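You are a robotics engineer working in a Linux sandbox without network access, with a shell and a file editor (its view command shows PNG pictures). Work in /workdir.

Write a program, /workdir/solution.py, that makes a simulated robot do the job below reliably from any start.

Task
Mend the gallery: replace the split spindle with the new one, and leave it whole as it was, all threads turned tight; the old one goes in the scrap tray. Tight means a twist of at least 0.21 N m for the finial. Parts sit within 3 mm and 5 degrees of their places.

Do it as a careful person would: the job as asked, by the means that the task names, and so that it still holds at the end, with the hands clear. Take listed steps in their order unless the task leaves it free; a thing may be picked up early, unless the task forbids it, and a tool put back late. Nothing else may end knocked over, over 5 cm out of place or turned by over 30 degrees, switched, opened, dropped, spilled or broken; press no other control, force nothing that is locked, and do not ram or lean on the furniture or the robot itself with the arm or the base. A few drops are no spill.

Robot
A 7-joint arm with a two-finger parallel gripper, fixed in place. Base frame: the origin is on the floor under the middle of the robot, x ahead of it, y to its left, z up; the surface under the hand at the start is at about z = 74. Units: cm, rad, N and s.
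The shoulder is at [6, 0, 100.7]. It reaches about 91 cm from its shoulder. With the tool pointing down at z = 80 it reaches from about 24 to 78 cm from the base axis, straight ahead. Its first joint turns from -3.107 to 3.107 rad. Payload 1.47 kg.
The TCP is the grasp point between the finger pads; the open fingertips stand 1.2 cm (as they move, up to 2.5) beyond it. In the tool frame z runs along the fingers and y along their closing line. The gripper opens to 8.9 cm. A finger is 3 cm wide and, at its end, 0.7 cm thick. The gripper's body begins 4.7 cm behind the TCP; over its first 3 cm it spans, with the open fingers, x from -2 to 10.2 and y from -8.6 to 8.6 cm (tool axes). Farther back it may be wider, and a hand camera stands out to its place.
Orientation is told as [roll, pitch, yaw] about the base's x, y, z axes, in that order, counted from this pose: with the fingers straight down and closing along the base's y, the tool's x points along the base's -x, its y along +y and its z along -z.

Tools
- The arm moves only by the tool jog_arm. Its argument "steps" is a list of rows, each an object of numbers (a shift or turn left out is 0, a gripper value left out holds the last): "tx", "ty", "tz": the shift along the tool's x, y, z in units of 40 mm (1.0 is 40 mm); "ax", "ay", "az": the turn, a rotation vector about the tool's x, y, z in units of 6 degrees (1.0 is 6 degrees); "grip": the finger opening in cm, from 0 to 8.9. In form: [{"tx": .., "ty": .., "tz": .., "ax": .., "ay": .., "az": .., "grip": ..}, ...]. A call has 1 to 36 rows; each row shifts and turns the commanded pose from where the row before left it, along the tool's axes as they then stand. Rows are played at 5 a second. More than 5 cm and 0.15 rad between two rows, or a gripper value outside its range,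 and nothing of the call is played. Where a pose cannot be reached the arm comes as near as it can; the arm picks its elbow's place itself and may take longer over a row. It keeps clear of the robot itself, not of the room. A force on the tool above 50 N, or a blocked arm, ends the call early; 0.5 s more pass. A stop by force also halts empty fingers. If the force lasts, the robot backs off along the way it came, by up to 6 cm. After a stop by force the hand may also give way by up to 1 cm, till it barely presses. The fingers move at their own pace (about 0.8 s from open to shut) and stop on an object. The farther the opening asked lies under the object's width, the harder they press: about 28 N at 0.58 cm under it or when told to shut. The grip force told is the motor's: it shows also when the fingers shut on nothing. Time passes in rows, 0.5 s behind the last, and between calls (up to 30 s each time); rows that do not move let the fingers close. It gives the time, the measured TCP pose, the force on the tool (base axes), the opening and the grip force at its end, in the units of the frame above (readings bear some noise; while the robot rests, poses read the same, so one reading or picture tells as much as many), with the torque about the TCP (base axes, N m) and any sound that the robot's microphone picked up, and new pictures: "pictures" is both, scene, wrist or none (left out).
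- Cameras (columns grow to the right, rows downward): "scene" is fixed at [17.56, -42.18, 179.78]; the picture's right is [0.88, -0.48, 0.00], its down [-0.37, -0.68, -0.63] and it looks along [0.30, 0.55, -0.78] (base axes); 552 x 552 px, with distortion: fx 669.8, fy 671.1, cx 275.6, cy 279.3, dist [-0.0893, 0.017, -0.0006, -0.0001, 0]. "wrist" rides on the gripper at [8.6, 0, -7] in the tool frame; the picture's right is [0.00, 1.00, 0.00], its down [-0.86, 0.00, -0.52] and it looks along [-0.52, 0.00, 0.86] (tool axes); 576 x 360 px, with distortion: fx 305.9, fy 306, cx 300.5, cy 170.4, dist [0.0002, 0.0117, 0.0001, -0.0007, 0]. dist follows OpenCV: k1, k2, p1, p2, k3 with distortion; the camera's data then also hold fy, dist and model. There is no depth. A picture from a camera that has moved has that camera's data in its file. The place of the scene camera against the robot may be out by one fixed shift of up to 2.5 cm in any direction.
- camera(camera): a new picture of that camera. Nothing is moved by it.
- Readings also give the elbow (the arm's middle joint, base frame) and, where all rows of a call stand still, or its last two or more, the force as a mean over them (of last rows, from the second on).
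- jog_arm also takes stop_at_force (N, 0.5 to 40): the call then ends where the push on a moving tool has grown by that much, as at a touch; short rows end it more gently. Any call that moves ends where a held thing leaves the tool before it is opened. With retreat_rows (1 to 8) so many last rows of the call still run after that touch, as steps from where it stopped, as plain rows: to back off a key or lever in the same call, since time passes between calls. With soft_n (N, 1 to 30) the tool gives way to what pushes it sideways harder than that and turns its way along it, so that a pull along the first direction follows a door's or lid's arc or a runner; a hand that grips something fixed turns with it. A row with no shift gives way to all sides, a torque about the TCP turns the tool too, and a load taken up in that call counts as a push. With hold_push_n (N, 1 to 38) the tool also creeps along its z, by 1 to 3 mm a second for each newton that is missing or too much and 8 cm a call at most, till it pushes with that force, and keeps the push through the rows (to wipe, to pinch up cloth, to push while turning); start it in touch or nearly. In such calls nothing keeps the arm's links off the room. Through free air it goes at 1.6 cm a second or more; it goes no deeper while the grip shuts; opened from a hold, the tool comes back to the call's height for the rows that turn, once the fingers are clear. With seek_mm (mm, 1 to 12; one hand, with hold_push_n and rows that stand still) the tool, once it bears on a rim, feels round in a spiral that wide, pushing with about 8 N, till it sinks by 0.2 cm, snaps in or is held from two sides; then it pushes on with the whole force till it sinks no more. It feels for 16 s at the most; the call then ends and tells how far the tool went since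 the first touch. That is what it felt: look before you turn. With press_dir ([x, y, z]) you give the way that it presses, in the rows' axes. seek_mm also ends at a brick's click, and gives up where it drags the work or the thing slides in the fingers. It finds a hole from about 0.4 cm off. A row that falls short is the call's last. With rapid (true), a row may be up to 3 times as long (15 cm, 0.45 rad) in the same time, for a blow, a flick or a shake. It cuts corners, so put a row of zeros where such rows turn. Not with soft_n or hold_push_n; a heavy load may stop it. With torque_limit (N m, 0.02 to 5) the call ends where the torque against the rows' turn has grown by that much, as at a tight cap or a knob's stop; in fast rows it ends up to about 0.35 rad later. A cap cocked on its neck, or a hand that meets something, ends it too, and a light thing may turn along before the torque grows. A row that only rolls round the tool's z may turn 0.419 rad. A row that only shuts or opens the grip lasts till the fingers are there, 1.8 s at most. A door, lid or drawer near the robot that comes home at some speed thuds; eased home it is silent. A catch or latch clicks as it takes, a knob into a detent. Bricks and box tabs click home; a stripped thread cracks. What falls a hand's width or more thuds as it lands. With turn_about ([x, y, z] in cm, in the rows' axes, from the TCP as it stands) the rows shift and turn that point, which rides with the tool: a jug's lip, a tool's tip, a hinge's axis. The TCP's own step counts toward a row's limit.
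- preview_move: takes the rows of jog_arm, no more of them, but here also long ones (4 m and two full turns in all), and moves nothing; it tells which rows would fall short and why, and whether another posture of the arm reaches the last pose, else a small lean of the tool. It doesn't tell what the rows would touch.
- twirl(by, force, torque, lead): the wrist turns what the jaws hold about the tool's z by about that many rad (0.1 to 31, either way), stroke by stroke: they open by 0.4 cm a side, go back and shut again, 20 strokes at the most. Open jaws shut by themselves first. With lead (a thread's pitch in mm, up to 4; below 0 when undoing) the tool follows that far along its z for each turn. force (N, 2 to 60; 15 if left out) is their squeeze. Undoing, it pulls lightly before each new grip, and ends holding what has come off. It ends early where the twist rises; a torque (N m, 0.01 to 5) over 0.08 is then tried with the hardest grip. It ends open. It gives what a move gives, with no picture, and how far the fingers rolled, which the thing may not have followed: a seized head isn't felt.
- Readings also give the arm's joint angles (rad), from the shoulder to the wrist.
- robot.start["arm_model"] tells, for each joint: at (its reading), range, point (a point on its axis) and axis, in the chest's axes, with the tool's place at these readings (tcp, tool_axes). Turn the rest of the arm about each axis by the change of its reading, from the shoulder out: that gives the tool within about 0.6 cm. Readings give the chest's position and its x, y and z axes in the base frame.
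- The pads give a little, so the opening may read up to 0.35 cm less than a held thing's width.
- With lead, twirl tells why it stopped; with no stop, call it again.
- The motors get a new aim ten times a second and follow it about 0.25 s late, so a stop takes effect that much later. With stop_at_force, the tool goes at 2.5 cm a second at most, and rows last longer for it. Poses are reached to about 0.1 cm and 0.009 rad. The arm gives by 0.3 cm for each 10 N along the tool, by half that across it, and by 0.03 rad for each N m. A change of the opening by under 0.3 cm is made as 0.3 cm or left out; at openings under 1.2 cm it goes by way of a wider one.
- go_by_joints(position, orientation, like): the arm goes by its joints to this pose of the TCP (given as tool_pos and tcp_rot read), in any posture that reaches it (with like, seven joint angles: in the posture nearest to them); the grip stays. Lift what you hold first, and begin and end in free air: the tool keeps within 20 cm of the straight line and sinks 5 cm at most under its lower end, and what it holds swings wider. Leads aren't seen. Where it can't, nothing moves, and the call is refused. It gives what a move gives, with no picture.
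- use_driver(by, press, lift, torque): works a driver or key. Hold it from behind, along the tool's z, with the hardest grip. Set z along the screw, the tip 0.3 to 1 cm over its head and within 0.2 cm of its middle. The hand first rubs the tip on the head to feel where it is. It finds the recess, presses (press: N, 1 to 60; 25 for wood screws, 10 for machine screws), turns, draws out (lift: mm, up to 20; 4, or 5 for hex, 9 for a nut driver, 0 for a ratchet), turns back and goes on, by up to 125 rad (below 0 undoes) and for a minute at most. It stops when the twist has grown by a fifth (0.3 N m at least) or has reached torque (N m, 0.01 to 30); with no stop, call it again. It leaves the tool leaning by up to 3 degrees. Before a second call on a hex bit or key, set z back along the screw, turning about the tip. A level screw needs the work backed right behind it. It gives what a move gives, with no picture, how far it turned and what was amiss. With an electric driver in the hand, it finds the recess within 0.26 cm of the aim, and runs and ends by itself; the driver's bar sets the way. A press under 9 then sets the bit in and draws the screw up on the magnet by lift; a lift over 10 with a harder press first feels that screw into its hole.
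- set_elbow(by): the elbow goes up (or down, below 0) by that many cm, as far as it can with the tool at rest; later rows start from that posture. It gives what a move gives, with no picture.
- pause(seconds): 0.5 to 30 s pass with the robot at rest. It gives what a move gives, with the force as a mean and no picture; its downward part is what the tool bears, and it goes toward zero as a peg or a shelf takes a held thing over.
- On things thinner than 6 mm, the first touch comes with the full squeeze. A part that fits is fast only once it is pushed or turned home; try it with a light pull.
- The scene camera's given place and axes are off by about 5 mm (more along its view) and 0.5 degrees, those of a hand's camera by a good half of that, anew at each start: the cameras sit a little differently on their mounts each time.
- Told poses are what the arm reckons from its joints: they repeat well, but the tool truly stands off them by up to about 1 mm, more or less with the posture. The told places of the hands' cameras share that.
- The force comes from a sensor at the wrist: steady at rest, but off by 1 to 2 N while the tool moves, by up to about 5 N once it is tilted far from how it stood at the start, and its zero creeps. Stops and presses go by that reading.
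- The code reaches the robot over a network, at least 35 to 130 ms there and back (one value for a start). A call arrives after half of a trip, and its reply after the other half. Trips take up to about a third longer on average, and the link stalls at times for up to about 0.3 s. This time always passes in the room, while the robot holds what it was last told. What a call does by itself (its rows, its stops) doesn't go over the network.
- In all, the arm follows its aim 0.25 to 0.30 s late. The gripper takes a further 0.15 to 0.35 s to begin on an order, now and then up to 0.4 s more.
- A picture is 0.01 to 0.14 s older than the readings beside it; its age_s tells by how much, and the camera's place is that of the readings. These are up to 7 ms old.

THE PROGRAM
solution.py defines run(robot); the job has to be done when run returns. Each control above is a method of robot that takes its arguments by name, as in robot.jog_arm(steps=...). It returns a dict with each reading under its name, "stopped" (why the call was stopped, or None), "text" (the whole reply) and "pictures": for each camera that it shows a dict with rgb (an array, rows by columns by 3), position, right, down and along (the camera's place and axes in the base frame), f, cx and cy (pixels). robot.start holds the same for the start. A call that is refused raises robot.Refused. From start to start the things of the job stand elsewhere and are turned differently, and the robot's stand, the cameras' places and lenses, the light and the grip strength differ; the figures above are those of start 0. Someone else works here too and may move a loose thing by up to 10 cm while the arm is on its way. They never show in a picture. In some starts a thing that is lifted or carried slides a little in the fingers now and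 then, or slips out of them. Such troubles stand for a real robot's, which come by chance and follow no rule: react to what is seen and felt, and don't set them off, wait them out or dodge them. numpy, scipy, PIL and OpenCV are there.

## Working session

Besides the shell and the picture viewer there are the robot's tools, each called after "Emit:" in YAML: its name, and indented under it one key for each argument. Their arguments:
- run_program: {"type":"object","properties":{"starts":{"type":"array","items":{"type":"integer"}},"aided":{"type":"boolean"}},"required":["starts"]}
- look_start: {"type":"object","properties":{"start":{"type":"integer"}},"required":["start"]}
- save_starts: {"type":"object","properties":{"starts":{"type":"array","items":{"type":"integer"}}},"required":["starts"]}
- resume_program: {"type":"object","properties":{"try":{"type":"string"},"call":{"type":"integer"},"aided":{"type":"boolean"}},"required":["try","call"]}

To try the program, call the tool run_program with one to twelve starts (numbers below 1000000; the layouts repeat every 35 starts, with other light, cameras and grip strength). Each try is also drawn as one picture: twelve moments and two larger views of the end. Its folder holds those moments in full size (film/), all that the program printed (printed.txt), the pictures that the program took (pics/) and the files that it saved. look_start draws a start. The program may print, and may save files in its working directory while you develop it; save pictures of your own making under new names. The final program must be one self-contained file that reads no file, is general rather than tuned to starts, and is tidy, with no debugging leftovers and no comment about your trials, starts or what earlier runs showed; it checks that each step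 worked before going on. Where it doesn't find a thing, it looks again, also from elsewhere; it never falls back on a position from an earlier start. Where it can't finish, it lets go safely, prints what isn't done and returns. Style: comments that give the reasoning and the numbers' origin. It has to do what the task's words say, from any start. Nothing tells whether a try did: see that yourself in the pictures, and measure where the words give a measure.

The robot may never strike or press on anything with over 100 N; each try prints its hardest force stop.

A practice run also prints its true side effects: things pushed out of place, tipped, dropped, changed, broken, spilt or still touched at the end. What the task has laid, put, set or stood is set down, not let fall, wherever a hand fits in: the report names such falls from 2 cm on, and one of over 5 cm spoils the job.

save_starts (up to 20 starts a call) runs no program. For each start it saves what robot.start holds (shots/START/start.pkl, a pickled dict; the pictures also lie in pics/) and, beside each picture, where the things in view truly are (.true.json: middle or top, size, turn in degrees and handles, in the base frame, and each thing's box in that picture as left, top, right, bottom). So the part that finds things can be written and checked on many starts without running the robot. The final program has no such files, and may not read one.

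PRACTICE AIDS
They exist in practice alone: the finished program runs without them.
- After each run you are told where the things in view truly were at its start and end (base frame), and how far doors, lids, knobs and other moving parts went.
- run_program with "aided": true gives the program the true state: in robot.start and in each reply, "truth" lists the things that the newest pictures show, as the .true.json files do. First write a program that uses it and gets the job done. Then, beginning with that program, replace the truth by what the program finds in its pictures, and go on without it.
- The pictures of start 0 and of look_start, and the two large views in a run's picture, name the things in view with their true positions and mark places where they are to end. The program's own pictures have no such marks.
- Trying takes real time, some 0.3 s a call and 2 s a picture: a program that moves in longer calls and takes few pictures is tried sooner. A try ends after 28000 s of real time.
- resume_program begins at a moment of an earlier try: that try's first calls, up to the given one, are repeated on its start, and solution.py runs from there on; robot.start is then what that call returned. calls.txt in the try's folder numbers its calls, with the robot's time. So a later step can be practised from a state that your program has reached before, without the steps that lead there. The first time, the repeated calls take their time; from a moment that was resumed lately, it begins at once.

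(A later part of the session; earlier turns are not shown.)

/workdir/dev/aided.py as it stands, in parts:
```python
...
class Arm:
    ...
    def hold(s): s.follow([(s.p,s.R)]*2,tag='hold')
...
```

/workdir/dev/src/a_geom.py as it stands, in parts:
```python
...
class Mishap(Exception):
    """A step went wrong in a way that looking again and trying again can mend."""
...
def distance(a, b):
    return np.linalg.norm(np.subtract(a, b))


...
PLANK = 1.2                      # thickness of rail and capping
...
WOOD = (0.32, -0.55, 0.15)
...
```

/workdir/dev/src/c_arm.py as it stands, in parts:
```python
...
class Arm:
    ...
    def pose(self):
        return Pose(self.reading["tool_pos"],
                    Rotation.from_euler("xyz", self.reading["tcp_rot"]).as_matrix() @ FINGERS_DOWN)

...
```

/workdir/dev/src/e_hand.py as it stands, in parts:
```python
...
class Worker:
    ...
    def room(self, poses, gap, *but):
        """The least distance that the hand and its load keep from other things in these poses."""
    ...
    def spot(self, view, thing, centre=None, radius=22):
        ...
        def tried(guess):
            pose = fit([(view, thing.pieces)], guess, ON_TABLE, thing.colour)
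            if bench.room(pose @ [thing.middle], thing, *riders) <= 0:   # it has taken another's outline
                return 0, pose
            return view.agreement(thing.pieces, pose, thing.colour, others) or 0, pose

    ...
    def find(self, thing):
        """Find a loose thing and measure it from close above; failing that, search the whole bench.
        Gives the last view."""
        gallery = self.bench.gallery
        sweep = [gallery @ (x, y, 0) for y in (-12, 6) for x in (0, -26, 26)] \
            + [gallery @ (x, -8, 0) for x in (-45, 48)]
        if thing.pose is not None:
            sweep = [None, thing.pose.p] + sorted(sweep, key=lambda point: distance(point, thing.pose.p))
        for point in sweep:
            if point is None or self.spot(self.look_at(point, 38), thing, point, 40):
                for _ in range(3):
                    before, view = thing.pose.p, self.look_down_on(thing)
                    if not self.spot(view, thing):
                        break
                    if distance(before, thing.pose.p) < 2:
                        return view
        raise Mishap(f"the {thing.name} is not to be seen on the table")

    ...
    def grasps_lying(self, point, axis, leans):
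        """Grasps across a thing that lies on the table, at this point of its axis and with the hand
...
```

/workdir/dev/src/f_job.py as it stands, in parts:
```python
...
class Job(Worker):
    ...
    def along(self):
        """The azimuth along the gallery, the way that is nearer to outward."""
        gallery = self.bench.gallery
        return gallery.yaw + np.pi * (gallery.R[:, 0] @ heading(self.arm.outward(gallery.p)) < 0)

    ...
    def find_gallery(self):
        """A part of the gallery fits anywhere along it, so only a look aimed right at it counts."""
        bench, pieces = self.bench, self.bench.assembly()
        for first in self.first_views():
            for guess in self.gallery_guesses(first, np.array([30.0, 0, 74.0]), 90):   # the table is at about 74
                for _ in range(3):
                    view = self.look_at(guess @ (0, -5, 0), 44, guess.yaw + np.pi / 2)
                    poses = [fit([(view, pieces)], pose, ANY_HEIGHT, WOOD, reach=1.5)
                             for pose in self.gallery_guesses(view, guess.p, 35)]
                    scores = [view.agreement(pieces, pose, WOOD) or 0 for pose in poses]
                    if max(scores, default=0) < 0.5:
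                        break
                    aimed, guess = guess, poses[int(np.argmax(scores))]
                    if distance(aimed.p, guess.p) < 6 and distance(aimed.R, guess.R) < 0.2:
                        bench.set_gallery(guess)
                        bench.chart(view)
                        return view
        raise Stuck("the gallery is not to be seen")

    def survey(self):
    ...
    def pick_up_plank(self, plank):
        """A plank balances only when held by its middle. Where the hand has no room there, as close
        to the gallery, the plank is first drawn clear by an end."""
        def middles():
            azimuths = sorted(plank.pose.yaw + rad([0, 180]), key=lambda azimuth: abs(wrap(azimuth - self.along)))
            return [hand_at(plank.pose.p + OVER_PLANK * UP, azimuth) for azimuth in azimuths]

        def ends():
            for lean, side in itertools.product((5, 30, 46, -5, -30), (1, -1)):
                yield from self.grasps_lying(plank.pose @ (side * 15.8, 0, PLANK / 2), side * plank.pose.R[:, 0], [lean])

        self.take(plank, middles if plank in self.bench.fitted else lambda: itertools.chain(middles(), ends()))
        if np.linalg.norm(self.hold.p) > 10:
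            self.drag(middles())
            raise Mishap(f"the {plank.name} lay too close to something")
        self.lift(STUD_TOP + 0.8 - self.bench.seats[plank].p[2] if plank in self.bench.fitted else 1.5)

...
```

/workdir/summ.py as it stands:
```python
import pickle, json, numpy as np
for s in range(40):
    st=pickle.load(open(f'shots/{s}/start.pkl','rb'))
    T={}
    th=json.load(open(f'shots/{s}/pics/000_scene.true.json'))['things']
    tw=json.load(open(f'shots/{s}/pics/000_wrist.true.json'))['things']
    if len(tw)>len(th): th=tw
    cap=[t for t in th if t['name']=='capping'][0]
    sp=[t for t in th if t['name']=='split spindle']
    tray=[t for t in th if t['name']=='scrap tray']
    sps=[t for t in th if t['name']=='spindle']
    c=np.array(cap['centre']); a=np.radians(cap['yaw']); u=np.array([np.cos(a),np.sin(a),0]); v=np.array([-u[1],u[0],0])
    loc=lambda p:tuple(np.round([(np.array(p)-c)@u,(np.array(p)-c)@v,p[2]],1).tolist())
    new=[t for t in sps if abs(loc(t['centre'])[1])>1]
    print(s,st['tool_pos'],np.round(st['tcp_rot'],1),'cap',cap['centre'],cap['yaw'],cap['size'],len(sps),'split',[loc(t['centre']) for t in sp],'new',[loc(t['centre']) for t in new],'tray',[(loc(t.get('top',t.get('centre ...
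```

Emit:
run_program:
  starts: [1011,31,32,33,34,1000,1002,1004,1005,1007,1015,1017]
  aided: true

```text
start 1011: the program ran to its end; ended at 1576 s after 999 calls; force stops 0; side effects: none; picture: runs/031_start1011/film.png
truly, at the start (base frame, cm): spindle middle [53.0, 36.0, 78.5], turned -90.0 degrees; spindle middle [53.0, 31.0, 78.5], turned -90.0 degrees; spindle middle [53.0, 26.0, 78.5], turned -90.0 degrees; spindle middle [45.9, 52.4, 78.7], turned -57.0 degrees; spindle middle [53.0, 16.0, 78.5], turned -90.0 degrees; top rail middle [53.0, 26.0, 82.0], turned -90.0 degrees; capping middle [53.0, 26.0, 83.2], turned -90.0 degrees; finial middle [53.0, 41.0, 85.7], turned -90.0 degrees; finial middle [53.0, 11.0, 85.7], turned -90.0 degrees; split spindle middle [53.0, 21.0, 78.5], turned -90.0 degrees; scrap tray top [57.0, -4.0, 74.4], turned -90.0 degrees; spindle block middle [45.9, 52.4, 75.2], turned -52.0 degrees
truly, at the end (base frame, cm): spindle middle [53.0, 36.0, 78.5], turned -90.0 degrees; spindle middle [53.0, 31.0, 78.5], turned -90.0 degrees; spindle middle [53.0, 26.0, 78.5], turned -90.0 degrees; spindle middle [53.0, 21.0, 78.5], turned -110.0 degrees; spindle middle [53.0, 16.0, 78.5], turned -90.0 degrees; top rail middle [53.1, 25.9, 82.0], turned -90.0 degrees; capping middle [53.1, 26.0, 83.2], turned -90.0 degrees; finial middle [53.0, 41.0, 85.7], turned 30.0 degrees; finial middle [53.0, 11.0, 85.7], turned 28.0 degrees; split spindle middle [55.7, -4.1, 75.3], turned -90.0 degrees; scrap tray top [57.1, -4.0, 74.4], turned -90.0 degrees; spindle block middle [45.9, 52.4, 75.2], turned -52.0 degrees; scrap tray middle [57.1, -4.0, 75.7], turned -90.0 degrees; leaflet middle [81.0, 29.1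, 87.3], turned -75.0 degrees
Mishap: the scrap tray is not to be seen on the table.
Mishap: the scrap tray is not to be seen on the table.
Mishap: the scrap tray is not to be seen on the table.
TEXT 433 696.300 ['out of reach, approached as far as the arm can: row 3 (row 3: joint 1 at its end (1 is at the shoulder); short by 1.7 cm and 0.0 rad)']
Mishap: the scrap tray is not to be seen on the table.
Mishap: the scrap tray is not to be seen on the table.
Mishap: the scrap tray is not to be seen on the table.
Mishap: the scrap tray is not to be seen on the table.
Not done, as the scrap tray is not to be seen on the table: put the split spindle in the scrap tray.

start 31: the program ran to its end; ended at 897 s after 512 calls; force stops 0; side effects: none; picture: runs/031_start31/film.png
truly, at the start (base frame, cm): spindle middle [53.0, 36.0, 78.5], turned -90.0 degrees; spindle middle [53.0, 31.0, 78.5], turned -90.0 degrees; spindle middle [53.0, 26.0, 78.5], turned -90.0 degrees; spindle middle [45.9, 52.4, 78.7], turned -57.0 degrees; spindle middle [53.0, 16.0, 78.5], turned -90.0 degrees; top rail middle [53.0, 26.0, 82.0], turned -90.0 degrees; capping middle [53.0, 26.0, 83.2], turned -90.0 degrees; finial middle [53.0, 41.0, 85.7], turned -90.0 degrees; finial middle [53.0, 11.0, 85.7], turned -90.0 degrees; split spindle middle [53.0, 21.0, 78.5], turned -90.0 degrees; scrap tray top [57.0, -4.0, 74.4], turned -90.0 degrees; scrap tray middle [57.0, -4.0, 75.7], turned -90.0 degrees
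truly, at the end (base frame, cm): spindle middle [53.0, 36.0, 78.5], turned -90.0 degrees; spindle middle [53.0, 31.0, 78.5], turned -90.0 degrees; spindle middle [53.0, 26.0, 78.5], turned -90.0 degrees; spindle middle [53.0, 21.0, 78.5], turned -109.0 degrees; spindle middle [53.0, 16.0, 78.5], turned -90.0 degrees; top rail middle [53.0, 26.0, 82.0], turned -90.0 degrees; capping middle [53.0, 26.1, 83.2], turned -90.0 degrees; finial middle [53.0, 41.0, 85.7], turned 28.0 degrees; finial middle [53.0, 11.0, 85.7], turned 28.0 degrees; split spindle middle [55.1, -4.0, 75.3], turned -90.0 degrees; scrap tray top [57.1, -4.0, 74.4], turned -90.0 degrees; spindle block middle [45.9, 52.5, 75.2], turned -52.0 degrees; scrap tray middle [57.1, -4.0, 75.7], turned -90.0 degrees; leaflet middle [81.0, 29.1, 87.3], turned -75.0 degrees
Mishap: the scrap tray is not to be seen on the table.
Mishap: the scrap tray is not to be seen on the table.

start 32: the program ran to its end; ended at 1818 s after 1165 calls; force stops 0; side effects: none; picture: runs/031_start32/film.png
truly, at the start (base frame, cm): spindle middle [48.0, 31.0, 78.5], turned -90.0 degrees; spindle middle [48.0, 26.0, 78.5], turned -90.0 degrees; spindle middle [48.0, 21.0, 78.5], turned -90.0 degrees; spindle middle [40.8, 46.2, 78.7], turned -130.0 degrees; spindle middle [48.0, 11.0, 78.5], turned -90.0 degrees; top rail middle [48.0, 21.0, 82.0], turned -90.0 degrees; capping middle [48.0, 21.0, 83.2], turned -90.0 degrees; finial middle [48.0, 36.0, 85.7], turned -90.0 degrees; finial middle [48.0, 6.0, 85.7], turned -90.0 degrees; split spindle middle [48.0, 16.0, 78.5], turned -90.0 degrees; scrap tray top [52.0, -9.0, 74.4], turned -90.0 degrees; spindle block middle [40.8, 46.2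, 75.2], turned -125.0 degrees
truly, at the end (base frame, cm): spindle middle [48.0, 31.0, 78.5], turned -90.0 degrees; spindle middle [48.0, 26.0, 78.5], turned -90.0 degrees; spindle middle [48.0, 21.0, 78.5], turned -90.0 degrees; spindle middle [48.0, 16.0, 78.5], turned 178.0 degrees; spindle middle [48.0, 11.0, 78.5], turned -90.0 degrees; top rail middle [47.9, 21.1, 82.0], turned -90.0 degrees; capping middle [48.0, 21.1, 83.2], turned -90.0 degrees; finial middle [48.0, 36.0, 85.7], turned 29.0 degrees; finial middle [48.0, 6.0, 85.7], turned 33.0 degrees; split spindle middle [50.1, -9.1, 75.3], turned -90.0 degrees; scrap tray top [52.1, -9.0, 74.4], turned -90.0 degrees; spindle block middle [40.8, 46.2, 75.2], turned -125.0 degrees; scrap tray middle [52.1, -9.0, 75.7], turned -90.0 degrees; leaflet middle [76.2, 30.2, 87.3], turned -104.0 degrees
Mishap: the scrap tray is not to be seen on the table.
Mishap: the scrap tray is not to be seen on the table.
Mishap: the scrap tray is not to be seen on the table.
Mishap: the scrap tray is not to be seen on the table.
Mishap: the scrap tray is not to be seen on the table.
Mishap: the scrap tray is not to be seen on the table.
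Mishap: the scrap tray is not to be seen on the table.
Not done, as the scrap tray is not to be seen on the table: put the split spindle in the scrap tray.
Mishap: the fingers met something over the capping.
Mishap: the capping lay too close to something.

start 33: the program ran to its end; ended at 913 s after 518 calls; force stops 0; side effects: none; picture: runs/031_start33/film.png
truly, at the start (base frame, cm): spindle middle [58.0, 36.0, 78.5], turned -90.0 degrees; spindle middle [58.0, 31.0, 78.5], turned -90.0 degrees; spindle middle [58.0, 26.0, 78.5], turned -90.0 degrees; spindle middle [50.3, 44.1, 78.7], turned -126.0 degrees; spindle middle [58.0, 16.0, 78.5], turned -90.0 degrees; top rail middle [58.0, 26.0, 82.0], turned -90.0 degrees; capping middle [58.0, 26.0, 83.2], turned -90.0 degrees; finial middle [58.0, 41.0, 85.7], turned -90.0 degrees; finial middle [58.0, 11.0, 85.7], turned -90.0 degrees; split spindle middle [58.0, 21.0, 78.5], turned -90.0 degrees; scrap tray top [62.0, -4.0, 74.4], turned -90.0 degrees
truly, at the end (base frame, cm): spindle middle [58.0, 36.0, 78.5], turned -90.0 degrees; spindle middle [58.0, 31.0, 78.5], turned -90.0 degrees; spindle middle [58.0, 26.0, 78.5], turned -90.0 degrees; spindle middle [58.0, 21.0, 78.5], turned -172.0 degrees; spindle middle [58.0, 16.0, 78.5], turned -90.0 degrees; top rail middle [58.0, 26.1, 82.0], turned -90.0 degrees; capping middle [58.0, 26.0, 83.2], turned -90.0 degrees; finial middle [58.0, 41.0, 85.7], turned 26.0 degrees; finial middle [58.0, 11.0, 85.7], turned 32.0 degrees; split spindle middle [60.3, -4.1, 75.3], turned -90.0 degrees; scrap tray top [62.1, -4.0, 74.4], turned -90.0 degrees; spindle block middle [50.4, 44.1, 75.2], turned -121.0 degrees; leaflet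 middle [82.9, 36.0, 87.3], turned -81.0 degrees; scrap tray middle [62.1, -4.0, 75.7], turned -90.0 degrees
Mishap: the scrap tray is not to be seen on the table.
Mishap: the scrap tray is not to be seen on the table.

start 34: the program ran to its end; ended at 927 s after 511 calls; force stops 0; side effects: none; picture: runs/031_start34/film.png
truly, at the start (base frame, cm): spindle middle [58.0, 31.0, 78.5], turned -90.0 degrees; spindle middle [58.0, 26.0, 78.5], turned -90.0 degrees; spindle middle [58.0, 21.0, 78.5], turned -90.0 degrees; spindle middle [50.5, 37.4, 78.7], turned -84.0 degrees; spindle middle [58.0, 11.0, 78.5], turned -90.0 degrees; top rail middle [58.0, 21.0, 82.0], turned -90.0 degrees; capping middle [58.0, 21.0, 83.2], turned -90.0 degrees; finial middle [58.0, 36.0, 85.7], turned -90.0 degrees; finial middle [58.0, 6.0, 85.7], turned -90.0 degrees; split spindle middle [58.0, 16.0, 78.5], turned -90.0 degrees; scrap tray top [62.0, -9.0, 74.4], turned -90.0 degrees
truly, at the end (base frame, cm): spindle middle [58.0, 31.0, 78.5], turned -90.0 degrees; spindle middle [58.0, 26.0, 78.5], turned -90.0 degrees; spindle middle [58.0, 21.0, 78.5], turned -90.0 degrees; spindle middle [58.0, 16.0, 78.5], turned -124.0 degrees; spindle middle [58.0, 11.0, 78.5], turned -90.0 degrees; top rail middle [58.0, 21.0, 82.0], turned -90.0 degrees; capping middle [58.1, 21.1, 83.2], turned -90.0 degrees; finial middle [58.0, 36.0, 85.7], turned 53.0 degrees; finial middle [58.0, 6.0, 85.7], turned 52.0 degrees; split spindle middle [60.6, -9.0, 75.3], turned -92.0 degrees; scrap tray top [62.0, -9.0, 74.4], turned -90.0 degrees; spindle block middle [50.5, 37.4, 75.2], turned -79.0 degrees; scrap tray middle [62.0, -9.0, 75.7], turned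 -90.0 degrees; leaflet middle [83.8, 33.2, 87.3], turned -81.0 degrees
Mishap: the scrap tray is not to be seen on the table.
Mishap: the scrap tray is not to be seen on the table.

start 1000: the program ran to its end; ended at 1011 s after 596 calls; force stops 0; side effects: none; picture: runs/031_start1000/film.png
truly, at the start (base frame, cm): spindle middle [70.0, -19.1, 78.5], turned -135.0 degrees; spindle middle [66.5, -22.6, 78.5], turned -135.0 degrees; spindle middle [62.9, -26.2, 78.5], turned -135.0 degrees; spindle middle [87.1, -12.4, 78.7], turned -151.0 degrees; spindle middle [55.9, -33.2, 78.5], turned -135.0 degrees; top rail middle [62.9, -26.2, 82.0], turned -135.0 degrees; capping middle [62.9, -26.2, 83.2], turned -135.0 degrees; finial middle [73.5, -15.5, 85.7], turned -135.0 degrees; finial middle [52.3, -36.8, 85.7], turned -135.0 degrees; split spindle middle [59.4, -29.7, 78.5], turned -135.0 degrees; scrap tray top [44.6, -50.2, 74.4], turned -135.0 degrees
truly, at the end (base frame, cm): spindle middle [70.0, -19.1, 78.5], turned -135.0 degrees; spindle middle [66.5, -22.6, 78.5], turned -135.0 degrees; spindle middle [63.0, -26.1, 78.5], turned -135.0 degrees; spindle middle [59.4, -29.7, 78.5], turned 172.0 degrees; spindle middle [55.9, -33.2, 78.5], turned -135.0 degrees; top rail middle [63.0, -26.1, 82.0], turned -135.0 degrees; capping middle [62.9, -26.1, 83.2], turned -135.0 degrees; finial middle [73.5, -15.5, 85.7], turned -15.0 degrees; finial middle [52.3, -36.8, 85.7], turned -14.0 degrees; split spindle middle [43.5, -49.2, 75.3], turned -135.0 degrees; scrap tray top [44.6, -50.2, 74.4], turned -135.0 degrees; spindle block middle [87.1, -12.4, 75.2], turned -146.0 degrees; scrap tray middle [44.6, -50.2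, 75.7], turned -135.0 degrees; leaflet middle [74.1, -52.5, 87.3], turned -140.0 degrees
Mishap: the scrap tray is not to be seen on the table.
Mishap: the scrap tray is not to be seen on the table.

start 1002: the program ran to its end; ended at 1197 s after 616 calls; force stops 0; side effects: none; picture: runs/031_start1002/film.png
truly, at the start (base frame, cm): spindle middle [73.5, -1.4, 78.5], turned -135.0 degrees; spindle middle [70.0, -4.9, 78.5], turned -135.0 degrees; spindle middle [66.5, -8.5, 78.5], turned -135.0 degrees; spindle middle [71.0, 11.1, 78.7], turned -150.0 degrees; spindle middle [59.4, -15.6, 78.5], turned -135.0 degrees; top rail middle [66.5, -8.5, 82.0], turned -135.0 degrees; capping middle [66.5, -8.5, 83.2], turned -135.0 degrees; finial middle [77.1, 2.1, 85.7], turned -135.0 degrees; finial middle [55.9, -19.1, 85.7], turned -135.0 degrees; split spindle middle [62.9, -12.0, 78.5], turned -135.0 degrees; scrap tray top [48.1, -32.5, 74.4], turned -135.0 degrees; scrap tray middle [48.1, -32.5, 75.7], turned -135.0 degrees
truly, at the end (base frame, cm): spindle middle [73.5, -1.4, 78.5], turned -135.0 degrees; spindle middle [70.0, -5.0, 78.5], turned -135.0 degrees; spindle middle [66.5, -8.5, 78.5], turned -135.0 degrees; spindle middle [62.9, -12.0, 78.5], turned 156.0 degrees; spindle middle [59.4, -15.6, 78.5], turned -135.0 degrees; top rail middle [66.4, -8.5, 82.0], turned -135.0 degrees; capping middle [66.5, -8.5, 83.2], turned -135.0 degrees; finial middle [77.1, 2.1, 85.7], turned -27.0 degrees; finial middle [55.9, -19.1, 85.7], turned -18.0 degrees; split spindle middle [47.3, -31.6, 75.3], turned -135.0 degrees; scrap tray top [48.1, -32.6, 74.4], turned -135.0 degrees; spindle block middle [71.0, 11.1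, 75.2], turned -145.0 degrees; scrap tray middle [48.1, -32.6, 75.7], turned -135.0 degrees; leaflet middle [89.9, -26.3, 87.3], turned -122.0 degrees
Mishap: the scrap tray is not to be seen on the table.
Mishap: the scrap tray is not to be seen on the table.

start 1004: the program ran to its end; ended at 1134 s after 593 calls; force stops 0; side effects: none; picture: runs/031_start1004/film.png
truly, at the start (base frame, cm): spindle middle [63.0, 41.0, 78.5], turned -90.0 degrees; spindle middle [63.0, 36.0, 78.5], turned -90.0 degrees; spindle middle [63.0, 31.0, 78.5], turned -90.0 degrees; spindle middle [71.4, 49.5, 78.7], turned -125.0 degrees; spindle middle [63.0, 21.0, 78.5], turned -90.0 degrees; top rail middle [63.0, 31.0, 82.0], turned -90.0 degrees; capping middle [63.0, 31.0, 83.2], turned -90.0 degrees; finial middle [63.0, 46.0, 85.7], turned -90.0 degrees; finial middle [63.0, 16.0, 85.7], turned -90.0 degrees; split spindle middle [63.0, 26.0, 78.5], turned -90.0 degrees; scrap tray top [67.0, 1.0, 74.4], turned -90.0 degrees
truly, at the end (base frame, cm): spindle middle [63.0, 41.0, 78.5], turned -90.0 degrees; spindle middle [63.0, 36.0, 78.5], turned -90.0 degrees; spindle middle [63.0, 31.0, 78.5], turned -90.0 degrees; spindle middle [63.0, 26.0, 78.5], turned -162.0 degrees; spindle middle [63.0, 21.0, 78.5], turned -90.0 degrees; top rail middle [63.0, 31.1, 82.0], turned -90.0 degrees; capping middle [63.1, 31.0, 83.2], turned -90.0 degrees; finial middle [63.0, 46.0, 85.7], turned 0.0 degrees; finial middle [63.0, 16.0, 85.7], turned 27.0 degrees; split spindle middle [65.9, 1.0, 75.3], turned -90.0 degrees; scrap tray top [67.1, 1.0, 74.4], turned -90.0 degrees; spindle block middle [71.4, 49.5, 75.2], turned -120.0 degrees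; scrap tray middle [67.1, 1.0, 75.7], turned -90.0 degrees
Mishap: the scrap tray is not to be seen on the table.
Mishap: the scrap tray is not to be seen on the table.

start 1005: the program ran to its end; ended at 2096 s after 1275 calls; force stops 0; side effects: none; picture: runs/031_start1005/film.png
truly, at the start (base frame, cm): spindle middle [58.0, 46.0, 78.5], turned -90.0 degrees; spindle middle [58.0, 41.0, 78.5], turned -90.0 degrees; spindle middle [58.0, 36.0, 78.5], turned -90.0 degrees; spindle middle [43.9, 51.6, 78.7], turned -61.0 degrees; spindle middle [58.0, 26.0, 78.5], turned -90.0 degrees; top rail middle [58.0, 36.0, 82.0], turned -90.0 degrees; capping middle [58.0, 36.0, 83.2], turned -90.0 degrees; finial middle [58.0, 51.0, 85.7], turned -90.0 degrees; finial middle [58.0, 21.0, 85.7], turned -90.0 degrees; split spindle middle [58.0, 31.0, 78.5], turned -90.0 degrees; scrap tray top [62.0, 6.0, 74.4], turned -90.0 degrees; spindle block middle [43.9, 51.6, 75.2], turned -56.0 degrees
truly, at the end (base frame, cm): spindle middle [58.0, 46.0, 78.5], turned -90.0 degrees; spindle middle [58.0, 41.0, 78.5], turned -90.0 degrees; spindle middle [58.0, 36.0, 78.5], turned -90.0 degrees; spindle middle [58.0, 31.0, 78.5], turned -114.0 degrees; spindle middle [58.0, 26.0, 78.5], turned -90.0 degrees; top rail middle [57.9, 35.9, 82.0], turned -90.0 degrees; capping middle [58.0, 35.9, 83.2], turned -90.0 degrees; finial middle [58.0, 51.0, 85.7], turned 7.0 degrees; finial middle [58.0, 21.0, 85.7], turned 26.0 degrees; split spindle middle [60.2, 6.0, 75.3], turned -90.0 degrees; scrap tray top [62.0, 6.0, 74.4], turned -90.0 degrees; spindle block middle [43.9, 51.6, 75.2], turned -56.0 degrees; scrap tray middle [62.0, 6.0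, 75.7], turned -90.0 degrees
Mishap: the scrap tray is not to be seen on the table.
Mishap: the scrap tray is not to be seen on the table.
Mishap: the scrap tray is not to be seen on the table.
Mishap: the scrap tray is not to be seen on the table.
Mishap: the scrap tray is not to be seen on the table.
Mishap: the scrap tray is not to be seen on the table.
Mishap: the scrap tray is not to be seen on the table.
Not done, as the scrap tray is not to be seen on the table: put the split spindle in the scrap tray.
Mishap: the fingers met something over the top rail.
Mishap: the hand cannot get at the top rail.
Mishap: the top rail lay too close to something.
TEXT 1073 1688.200 ['out of reach, approached as far as the arm can: row 4 (row 4: joint 1 at its end (1 is at the shoulder); short by 2.9 cm and 0.0 rad)']

start 1007: the program ran to its end; ended at 1174 s after 600 calls; force stops 0; side effects: none; picture: runs/031_start1007/film.png
truly, at the start (base frame, cm): spindle middle [58.0, 46.0, 78.5], turned -90.0 degrees; spindle middle [58.0, 41.0, 78.5], turned -90.0 degrees; spindle middle [58.0, 36.0, 78.5], turned -90.0 degrees; spindle middle [50.4, 61.1, 78.7], turned -98.0 degrees; spindle middle [58.0, 26.0, 78.5], turned -90.0 degrees; top rail middle [58.0, 36.0, 82.0], turned -90.0 degrees; capping middle [58.0, 36.0, 83.2], turned -90.0 degrees; finial middle [58.0, 51.0, 85.7], turned -90.0 degrees; finial middle [58.0, 21.0, 85.7], turned -90.0 degrees; split spindle middle [58.0, 31.0, 78.5], turned -90.0 degrees; scrap tray top [62.0, 6.0, 74.4], turned -90.0 degrees; spindle block middle [50.4, 61.1, 75.2], turned -93.0 degrees
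truly, at the end (base frame, cm): spindle middle [58.0, 46.0, 78.5], turned -90.0 degrees; spindle middle [58.0, 41.0, 78.5], turned -90.0 degrees; spindle middle [58.0, 36.0, 78.5], turned -90.0 degrees; spindle middle [58.0, 31.0, 78.5], turned -154.0 degrees; spindle middle [58.0, 26.0, 78.5], turned -90.0 degrees; top rail middle [57.9, 35.9, 82.0], turned -90.0 degrees; capping middle [58.1, 36.1, 83.2], turned -90.0 degrees; finial middle [58.0, 51.0, 85.7], turned 1.0 degrees; finial middle [58.0, 21.0, 85.7], turned 25.0 degrees; split spindle middle [60.8, 6.0, 75.3], turned -90.0 degrees; scrap tray top [62.1, 6.0, 74.4], turned -90.0 degrees; spindle block middle [50.4, 61.1, 75.2], turned -93.0 degrees; scrap tray middle [62.1, 6.0, 75.7], turned -90.0 degrees; leaflet middle [86.1, 38.7, 87.3], turned -74.0 degrees
Mishap: the scrap tray is not to be seen on the table.
Mishap: the scrap tray is not to be seen on the table.

start 1015: the program ran to its end; ended at 927 s after 525 calls; force stops 0; side effects: none; picture: runs/031_start1015/film.png
truly, at the start (base frame, cm): spindle middle [53.0, 41.0, 78.5], turned -90.0 degrees; spindle middle [53.0, 36.0, 78.5], turned -90.0 degrees; spindle middle [53.0, 31.0, 78.5], turned -90.0 degrees; spindle middle [60.9, 51.5, 78.7], turned -111.0 degrees; spindle middle [53.0, 21.0, 78.5], turned -90.0 degrees; top rail middle [53.0, 31.0, 82.0], turned -90.0 degrees; capping middle [53.0, 31.0, 83.2], turned -90.0 degrees; finial middle [53.0, 46.0, 85.7], turned -90.0 degrees; finial middle [53.0, 16.0, 85.7], turned -90.0 degrees; split spindle middle [53.0, 26.0, 78.5], turned -90.0 degrees; scrap tray top [57.0, 1.0, 74.4], turned -90.0 degrees
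truly, at the end (base frame, cm): spindle middle [53.0, 41.0, 78.5], turned -90.0 degrees; spindle middle [53.0, 36.0, 78.5], turned -90.0 degrees; spindle middle [53.0, 31.0, 78.5], turned -90.0 degrees; spindle middle [53.0, 26.0, 78.5], turned -155.0 degrees; spindle middle [53.0, 21.0, 78.5], turned -90.0 degrees; top rail middle [53.1, 31.1, 82.0], turned -90.0 degrees; capping middle [53.0, 31.0, 83.2], turned -90.0 degrees; finial middle [53.0, 46.0, 85.7], turned 26.0 degrees; finial middle [53.0, 16.0, 85.7], turned 27.0 degrees; split spindle middle [55.3, 1.1, 75.3], turned -91.0 degrees; scrap tray top [57.1, 1.0, 74.4], turned -90.0 degrees; spindle block middle [60.9, 51.5, 75.2], turned -106.0 degrees; scrap tray middle [57.1, 1.0, 75.7], turned -90.0 degrees
Mishap: the scrap tray is not to be seen on the table.
Mishap: the scrap tray is not to be seen on the table.

start 1017: the program ran to its end; ended at 1840 s after 1125 calls; force stops 0; side effects: none; picture: runs/031_start1017/film.png
truly, at the start (base frame, cm): spindle middle [73.5, -1.4, 78.5], turned -135.0 degrees; spindle middle [70.0, -4.9, 78.5], turned -135.0 degrees; spindle middle [66.5, -8.5, 78.5], turned -135.0 degrees; spindle middle [86.5, 3.5, 78.7], turned -140.0 degrees; spindle middle [59.4, -15.5, 78.5], turned -135.0 degrees; top rail middle [66.5, -8.5, 82.0], turned -135.0 degrees; capping middle [66.5, -8.5, 83.2], turned -135.0 degrees; finial middle [77.1, 2.1, 85.7], turned -135.0 degrees; finial middle [55.9, -19.1, 85.7], turned -135.0 degrees; split spindle middle [62.9, -12.0, 78.5], turned -135.0 degrees; scrap tray top [48.1, -32.5, 74.4], turned -135.0 degrees; scrap tray middle [48.1, -32.5, 75.7], turned -135.0 degrees
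truly, at the end (base frame, cm): spindle middle [73.6, -1.4, 78.5], turned -135.0 degrees; spindle middle [70.0, -4.9, 78.5], turned -135.0 degrees; spindle middle [66.5, -8.5, 78.5], turned -135.0 degrees; spindle middle [63.0, -12.0, 78.5], turned 172.0 degrees; spindle middle [59.4, -15.5, 78.5], turned -135.0 degrees; top rail middle [66.6, -8.5, 82.0], turned -135.0 degrees; capping middle [66.5, -8.6, 83.2], turned -135.0 degrees; finial middle [77.1, 2.1, 85.7], turned -32.0 degrees; finial middle [55.9, -19.1, 85.7], turned -17.0 degrees; split spindle middle [47.3, -31.5, 75.3], turned -134.0 degrees; scrap tray top [48.1, -32.5, 74.4], turned -135.0 degrees; spindle block middle [86.5, 3.5, 75.2], turned -135.0 degrees; scrap tray middle [48.1, -32.5, 75.7], turned -135.0 degrees
Mishap: the scrap tray is not to be seen on the table.
Mishap: the scrap tray is not to be seen on the table.
Mishap: the scrap tray is not to be seen on the table.
Mishap: the scrap tray is not to be seen on the table.
Mishap: the scrap tray is not to be seen on the table.
Mishap: the scrap tray is not to be seen on the table.
Mishap: the scrap tray is not to be seen on the table.
Not done, as the scrap tray is not to be seen on the table: put the split spindle in the scrap tray.
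```

```bash
cd /workdir/dev; python3 - <<'E'
def sub(f, a, b):
    s = open(f).read(); assert s.count(a) == 1, (f, s.count(a), a); open(f, 'w').write(s.replace(a, b))
sub('src/e_hand.py', '''            if bench.room(pose @ [thing.middle], thing, *riders) <= 0:   # it has taken another's outline
                return 0, pose
''', '''            if thing.colour == WOOD and bench.room(pose @ [thing.middle], thing, *riders) <= 0:
                return 0, pose   # it has taken the outline of another wooden part
''')
E
python3 summ.py 031 | grep -v "scrap tray is not" | cut -c1-200; python3 summ.py 031 | grep -o "fit:.*" | cut -c1-200; grep -E "SPOT (top|capp)|MISHAP.*(rail|capp)|DRAG" ../runs/031_start1005/log.txt | tail -22 | cut -c1-130
```

```text
start31 U U 
    SPOT split spindle [58.87  4.84 74.67] err [ 3.77  8.84 -0.63] yaw 60.700 (-90.0, 92) agree 0.857 
    MISHAP 259 455.800 the split spindle is not to be seen on the table [ 43.16  67.72 101.43] fit:s0.09 -0.01 put:s0.22 -0.10 U put:s0.04 -0.14 scr:s0.05 T0.29@0.00/52>28 scr:s0.08 T0.28@-0.03/41>28
start32 U U U 
    MISHAP 257 476.100 the split spindle is not to be seen on the table [ 38.21  62.81 101.44] 
    MISHAP 364 624.500 the split spindle is not to be seen on the table [ 38.32  62.78 101.54] 
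    MISHAP 471 771.500 the split spindle is not to be seen on the table [ 38.29  62.76 101.5 ] 
    MISHAP 584 926.500 the split spindle is not to be seen on the table [ 38.26  62.83 101.51] 
    MISHAP 691 1075.900 the split spindle is not to be seen on the table [ 38.28  62.8  101.47] 
    MISHAP 835 1298.400 the fingers met something over the capping [29.75 14.95 82.1 ] 
    DRAG [25.92 34.69 82.29] 
    MISHAP 855 1328.200 the capping lay too close to something [25.92 34.69 82.29] 
    SPOT split spindle [61.47 25.73 74.86] err [11.37 34.83 -0.44] yaw -102.800 (-90.0, 92) agree 0.815 
    MISHAP 888 1379.700 the split spindle is not to be seen on the table [ 38.34  62.78 101.51] U put:s0.08 -0.10 scr:s0.09 seek(0.2,0.0,-0.7) T0.25@-0.03/35>33 scr:s0.10 T0.28@-0.06/31>29
start33 U U 
    SPOT split spindle [69.95 30.13 74.9 ] err [ 9.65 34.23 -0.4 ] yaw 75.700 (-90.0, 92) agree 0.818 
    MISHAP 259 459.700 the split spindle is not to be seen on the table [ 48.11  67.97 101.63] fit:s-0.00 0.00 put:s0.11 -0.10 put:s0.11 -0.13 U scr:s0.10 seek(-0.0,-0.1,-0.6) T0.32@-0.03/39>32 scr:s0
start34 U U 
    [HAND scrap/lift #160 split -0.20 0.01 0.06 tilt 57/60] U 
    SPOT split spindle [28.71  6.66 74.84] err [-31.89  15.66  -0.46] yaw 89.800 (-92.0, 92) agree 0.824 
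    MISHAP 261 476.200 the split spindle is not to be seen on the table [ 48.01  62.94 101.49] fit:s0.01 0.00 put:s0.10 -0.09 put:s0.10 -0.12 scr:s0.11 T0.34@0.03/53>52 scr:s0.10 T0.38@0.04/59>53
start1000 U U 
    SPOT split spindle [ 32.08 -15.42  74.84] err [-11.42  33.78  -0.46] yaw -134.600 (-135.0, 92) agree 0.944 
    MISHAP 259 469.400 the split spindle is not to be seen on the table [85.59 10.76 95.91] 
    [HAND fit_spare/sound #296 new 0.12 -0.02 0.03 tilt 3/0] fit:s0.08 1.56 1.56 1.55 -0.01 put:s0.08 -0.11 U put:s0.10 -0.12 scr:s0.09 T0.29@-0.03/-13>-14 scr:s0.09 T0.34@-0.03/-10>-15
start1002 U U U 
    SPOT split spindle [ 73.47 -35.94  74.96] err [26.17 -4.34 -0.34] yaw 59.000 (-135.0, 92) agree 0.833 
    MISHAP 297 598.000 the split spindle is not to be seen on the table [81.82 25.15 99.33] U fit:s0.00 -0.02 put:s0.12 -0.11 put:s0.15 -0.13 scr:s-0.01 seek(-0.1,0.0,-0.7) T0.29@-0.02/-16>-18 U scr:s
start1004 U 
    SPOT split spindle [87.   25.02 74.8 ] err [21.1  24.02 -0.5 ] yaw -93.600 (-90.0, 92) agree 0.850 
    MISHAP 297 575.000 the split spindle is not to be seen on the table [ 50.79  69.53 100.51] fit:s0.04 -0.01 put:s0.10 -0.09 put:s0.08 0.09 scr:s0.08 T0.29@-0.03/44>27 scr:s0.09 T0.33@-0.01/5>0
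start1005 U U 
    MISHAP 293 584.600 the split spindle is not to be seen on the table [44.54 70.74 99.31] 
    MISHAP 400 730.700 the split spindle is not to be seen on the table [44.5  70.72 99.31] 
    MISHAP 507 873.900 the split spindle is not to be seen on the table [44.48 70.77 99.26] U 
    MISHAP 614 1018.600 the split spindle is not to be seen on the table [44.51 70.76 99.3 ] U 
    MISHAP 721 1165.600 the split spindle is not to be seen on the table [44.53 70.73 99.23] U 
    MISHAP 839 1334.500 the fingers met something over the top rail [47.87 28.79 82.12] 
    MISHAP 845 1342.800 the hand cannot get at the top rail [47.33 24.18 90.11] 
    MISHAP 875 1384.900 the split spindle is not to be seen on the table [44.56 70.72 99.3 ] U 
    DRAG [48.98  9.04 82.24] 
    MISHAP 941 1481.000 the top rail lay too close to something [48.98  9.04 82.24] 
    MISHAP 971 1522.500 the split spindle is not to be seen on the table [44.64 70.79 99.36] U 
    TEXT 1073 1688.200 ['out of reach, approached as far as the arm can: row 4 (row 4: joint 1 at its end (1 is at the shoulder); short by 2.9 cm and 0.0  U scr:s0.08 T0.32@-0.02/27>26 scr:s0.06 T0.29
start1007 U U 
    SPOT split spindle [81.66 22.2  74.86] err [20.86 16.2  -0.44] yaw -64.900 (-90.0, 92) agree 0.923 
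    MISHAP 299 593.500 the split spindle is not to be seen on the table [44.48 70.84 99.25] fit:s0.26 -0.02 U put:s0.08 -0.09 put:s0.09 -0.10 scr:s0.09 T0.29@-0.01/30>25 scr:s0.10 T0.33@-0.01/10>1
start1011 U U 
    MISHAP 258 463.600 the split spindle is not to be seen on the table [ 43.45  67.91 101.6 ] 
    MISHAP 363 604.600 the split spindle is not to be seen on the table [ 43.48  67.85 101.56] 
    TEXT 433 696.300 ['out of reach, approached as far as the arm can: row 3 (row 3: joint 1 at its end (1 is at the shoulder); short by 1.7 cm and 0.0 ra U 
    MISHAP 470 750.300 the split spindle is not to be seen on the table [ 43.52  67.96 101.52] U 
    MISHAP 577 895.500 the split spindle is not to be seen on the table [ 43.24  67.85 101.5 ] 
    MISHAP 684 1039.700 the split spindle is not to be seen on the table [ 43.45  67.89 101.6 ] 
start1015 U 
    SPOT split spindle [78.68 10.17 74.88] err [23.38  9.07 -0.42] yaw -90.600 (-91.0, 92) agree 0.833 
    SPOT split spindle [60.71  9.31 74.88] err [ 5.41  8.21 -0.42] yaw 66.800 (-91.0, 92) agree 0.800 
    MISHAP 262 471.700 the split spindle is not to be seen on the table [ 41.5   69.23 100.69] fit:s-0.01 -0.02 put:s0.09 -0.11 put:s0.05 -0.07 scr:s0.09 T0.30@-0.01/45>27 scr:s0.11 T0.29@-0.01/45>26
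start1017 U U U 
    MISHAP 297 580.700 the split spindle is not to be seen on the table [86.25 26.72 95.04] U 
    MISHAP 406 728.600 the split spindle is not to be seen on the table [86.26 26.8  95.06] U 
    MISHAP 515 875.600 the split spindle is not to be seen on the table [86.24 26.75 95.07] U 
    MISHAP 624 1024.000 the split spindle is not to be seen on the table [86.22 26.79 95.1 ] U 
    MISHAP 733 1172.800 the split spindle is not to be seen on the table [86.21 26.73 95.04] U 
fit:s0.09 -0.01 put:s0.22 -0.10 U put:s0.04 -0.14 scr:s0.05 T0.29@0.00/52>28 scr:s0.08 T0.28@-0.03/41>28
fit:s-0.01 0.02 put:s0.10 -0.10 
fit:s-0.00 0.00 put:s0.11 -0.10 put:s0.11 -0.13 U scr:s0.10 seek(-0.0,-0.1,-0.6) T0.32@-0.03/39>32 scr:s0.09 T0.31@-0.02/44>26
fit:s0.01 0.00 put:s0.10 -0.09 put:s0.10 -0.12 scr:s0.11 T0.34@0.03/53>52 scr:s0.10 T0.38@0.04/59>53
fit:s0.08 1.56 1.56 1.55 -0.01 put:s0.08 -0.11 U put:s0.10 -0.12 scr:s0.09 T0.29@-0.03/-13>-14 scr:s0.09 T0.34@-0.03/-10>-15
fit:s0.00 -0.02 put:s0.12 -0.11 put:s0.15 -0.13 scr:s-0.01 seek(-0.1,0.0,-0.7) T0.29@-0.02/-16>-18 U scr:s-0.17 seek(-0.0,0.1,-0.6) T0.35@-0.05/-22>-27
fit:s0.04 -0.01 put:s0.10 -0.09 put:s0.08 0.09 scr:s0.08 T0.29@-0.03/44>27 scr:s0.09 T0.33@-0.01/5>0
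fit:s0.03 0.00 
fit:s0.26 -0.02 U put:s0.08 -0.09 put:s0.09 -0.10 scr:s0.09 T0.29@-0.01/30>25 scr:s0.10 T0.33@-0.01/10>1
fit:s-0.01 -0.01 put:s0.08 -0.13 put:s0.10 -0.10 U scr:s0.10 seek(-0.0,0.0,-0.6) T0.33@-0.01/48>28 scr:s0.08 T0.30@-0.01/52>30
fit:s-0.01 -0.02 put:s0.09 -0.11 put:s0.05 -0.07 scr:s0.09 T0.30@-0.01/45>27 scr:s0.11 T0.29@-0.01/45>26
fit:s0.01 -0.00 U put:s0.10 -0.09 put:s0.09 -0.10 scr:s0.12 T0.29@-0.01/-12>-17 scr:s0.15 T0.32@-0.05/-21>-32
SPOT top rail [47.93 28.81 74.56] err [-0.07 -0.09 -0.04] yaw -90.200 (-90.0, 0) agree 1.000
SPOT capping [39.97 26.93 74.56] err [-0.03 -0.07 -0.04] yaw -90.200 (-90.0, 0) agree 1.000
SPOT top rail [47.92 28.79 74.56] err [-0.08 -0.11 -0.04] yaw -90.200 (-90.0, 0) agree 1.000
SPOT capping [39.97 26.93 74.56] err [-0.03 -0.07 -0.04] yaw -90.200 (-90.0, 0) agree 0.997
SPOT top rail [47.94 28.81 74.56] err [-0.06 -0.09 -0.04] yaw -90.200 (-90.0, 0) agree 1.000
SPOT top rail [47.87 28.87 74.56] err [-0.13 -0.03 -0.04] yaw -90.100 (-90.0, 0) agree 1.000
MISHAP 839 1334.500 the fingers met something over the top rail [47.87 28.79 82.12]
SPOT top rail [51.02 24.16 74.56] err [-0.08 -0.14 -0.04] yaw 90.200 (-90.0, 0) agree 1.000
SPOT top rail [51.03 24.19 74.56] err [-0.07 -0.11 -0.04] yaw 90.200 (-90.0, 0) agree 1.000
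MISHAP 845 1342.800 the hand cannot get at the top rail [47.33 24.18 90.11]
SPOT top rail [51.01 24.16 74.56] err [-0.09 -0.14 -0.04] yaw 90.200 (-90.0, 0) agree 1.000
SPOT capping [39.97 26.92 74.56] err [-0.03 -0.08 -0.04] yaw -90.200 (-90.0, 0) agree 0.997
SPOT top rail [51.   24.18 74.56] err [-0.1  -0.12 -0.04] yaw 90.200 (-90.0, 0) agree 1.000
SPOT top rail [50.97 24.23 74.56] err [-0.13 -0.07 -0.04] yaw 90.300 (-90.0, 0) agree 1.000
DRAG [48.98  9.04 82.24]
MISHAP 941 1481.000 the top rail lay too close to something [48.98  9.04 82.24]
SPOT top rail [48.92 23.92 74.56] err [-0.08 -0.08 -0.04] yaw 90.100 (-90.0, 0) agree 1.000
SPOT capping [39.95 26.91 74.56] err [-0.05 -0.09 -0.04] yaw -90.200 (-90.0, 0) agree 1.000
SPOT top rail [48.93 23.89 74.56] err [-0.07 -0.11 -0.04] yaw 90.100 (-90.0, 0) agree 1.000
SPOT top rail [48.9  23.92 74.56] err [-0.1  -0.08 -0.04] yaw 90.200 (-90.0, 0) agree 1.000
SPOT capping [39.92 26.88 74.56] err [-0.08 -0.12 -0.04] yaw -90.200 (-90.0, 0) agree 0.997
SPOT capping [39.86 26.91 74.56] err [-0.14 -0.09 -0.04] yaw -90.100 (-90.0, 0) agree 1.000
```

```bash
cd /workdir/dev; python3 - <<'E'
def sub(f, a, b):
    s = open(f).read(); assert s.count(a) == 1, (f, s.count(a), a); open(f, 'w').write(s.replace(a, b))
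sub('src/e_hand.py', '''        gallery = self.bench.gallery
        sweep = [gallery @''', '''        gallery, last = self.bench.gallery, thing.pose
        sweep = [gallery @''')
sub('src/e_hand.py', '''        if thing.pose is not None:
            sweep = [None, thing.pose.p] + sorted(sweep, key=lambda point: distance(point, thing.pose.p))''',
'''        if last is not None:
            sweep = [None, last.p] + sorted(sweep, key=lambda point: distance(point, last.p))''')
sub('src/e_hand.py', '''                        return view
        raise Mishap(f"the {thing.name} is not to be seen''', '''                        return view
                thing.pose = last   # what was seen from afar has not held up
        raise Mishap(f"the {thing.name} is not to be seen''')
sub('src/f_job.py', '''            for lean, side in itertools.product((5, 30, 46, -5, -30), (1, -1)):
                yield from self.grasps_lying(plank.pose @ (side * 15.8, 0, PLANK / 2), side * plank.pose.R[:, 0], [lean])
''', '''            for x in (15.8, -15.8, 13, -13, 10, -10):
                yield from self.grasps_lying(plank.pose @ (x, 0, PLANK / 2), x * plank.pose.R[:, 0],
                                             (5, 30, 46, 58, -5, -30))
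''')
sub('src/f_job.py', 'if np.linalg.norm(self.hold.p) > 10:', 'if np.linalg.norm(self.hold.p) > 6:')
E
./build.sh debug; grep -h -o "gap [0-9.]* [0-9.]*" ../runs/0{27,29,31}_*/log.txt | awk '$2>2.4 && $2<2.9 && $3>10 {print int($3+0.5)}' | sort -n | uniq -c | tr '\n' ';'
```

```text
1505 /workdir/solution.py
     18 19;    253 20;    530 21;     17 22;      6 23;    165 24;    211 25;    164 26;    200 27;   2679 28;     94 29;
```

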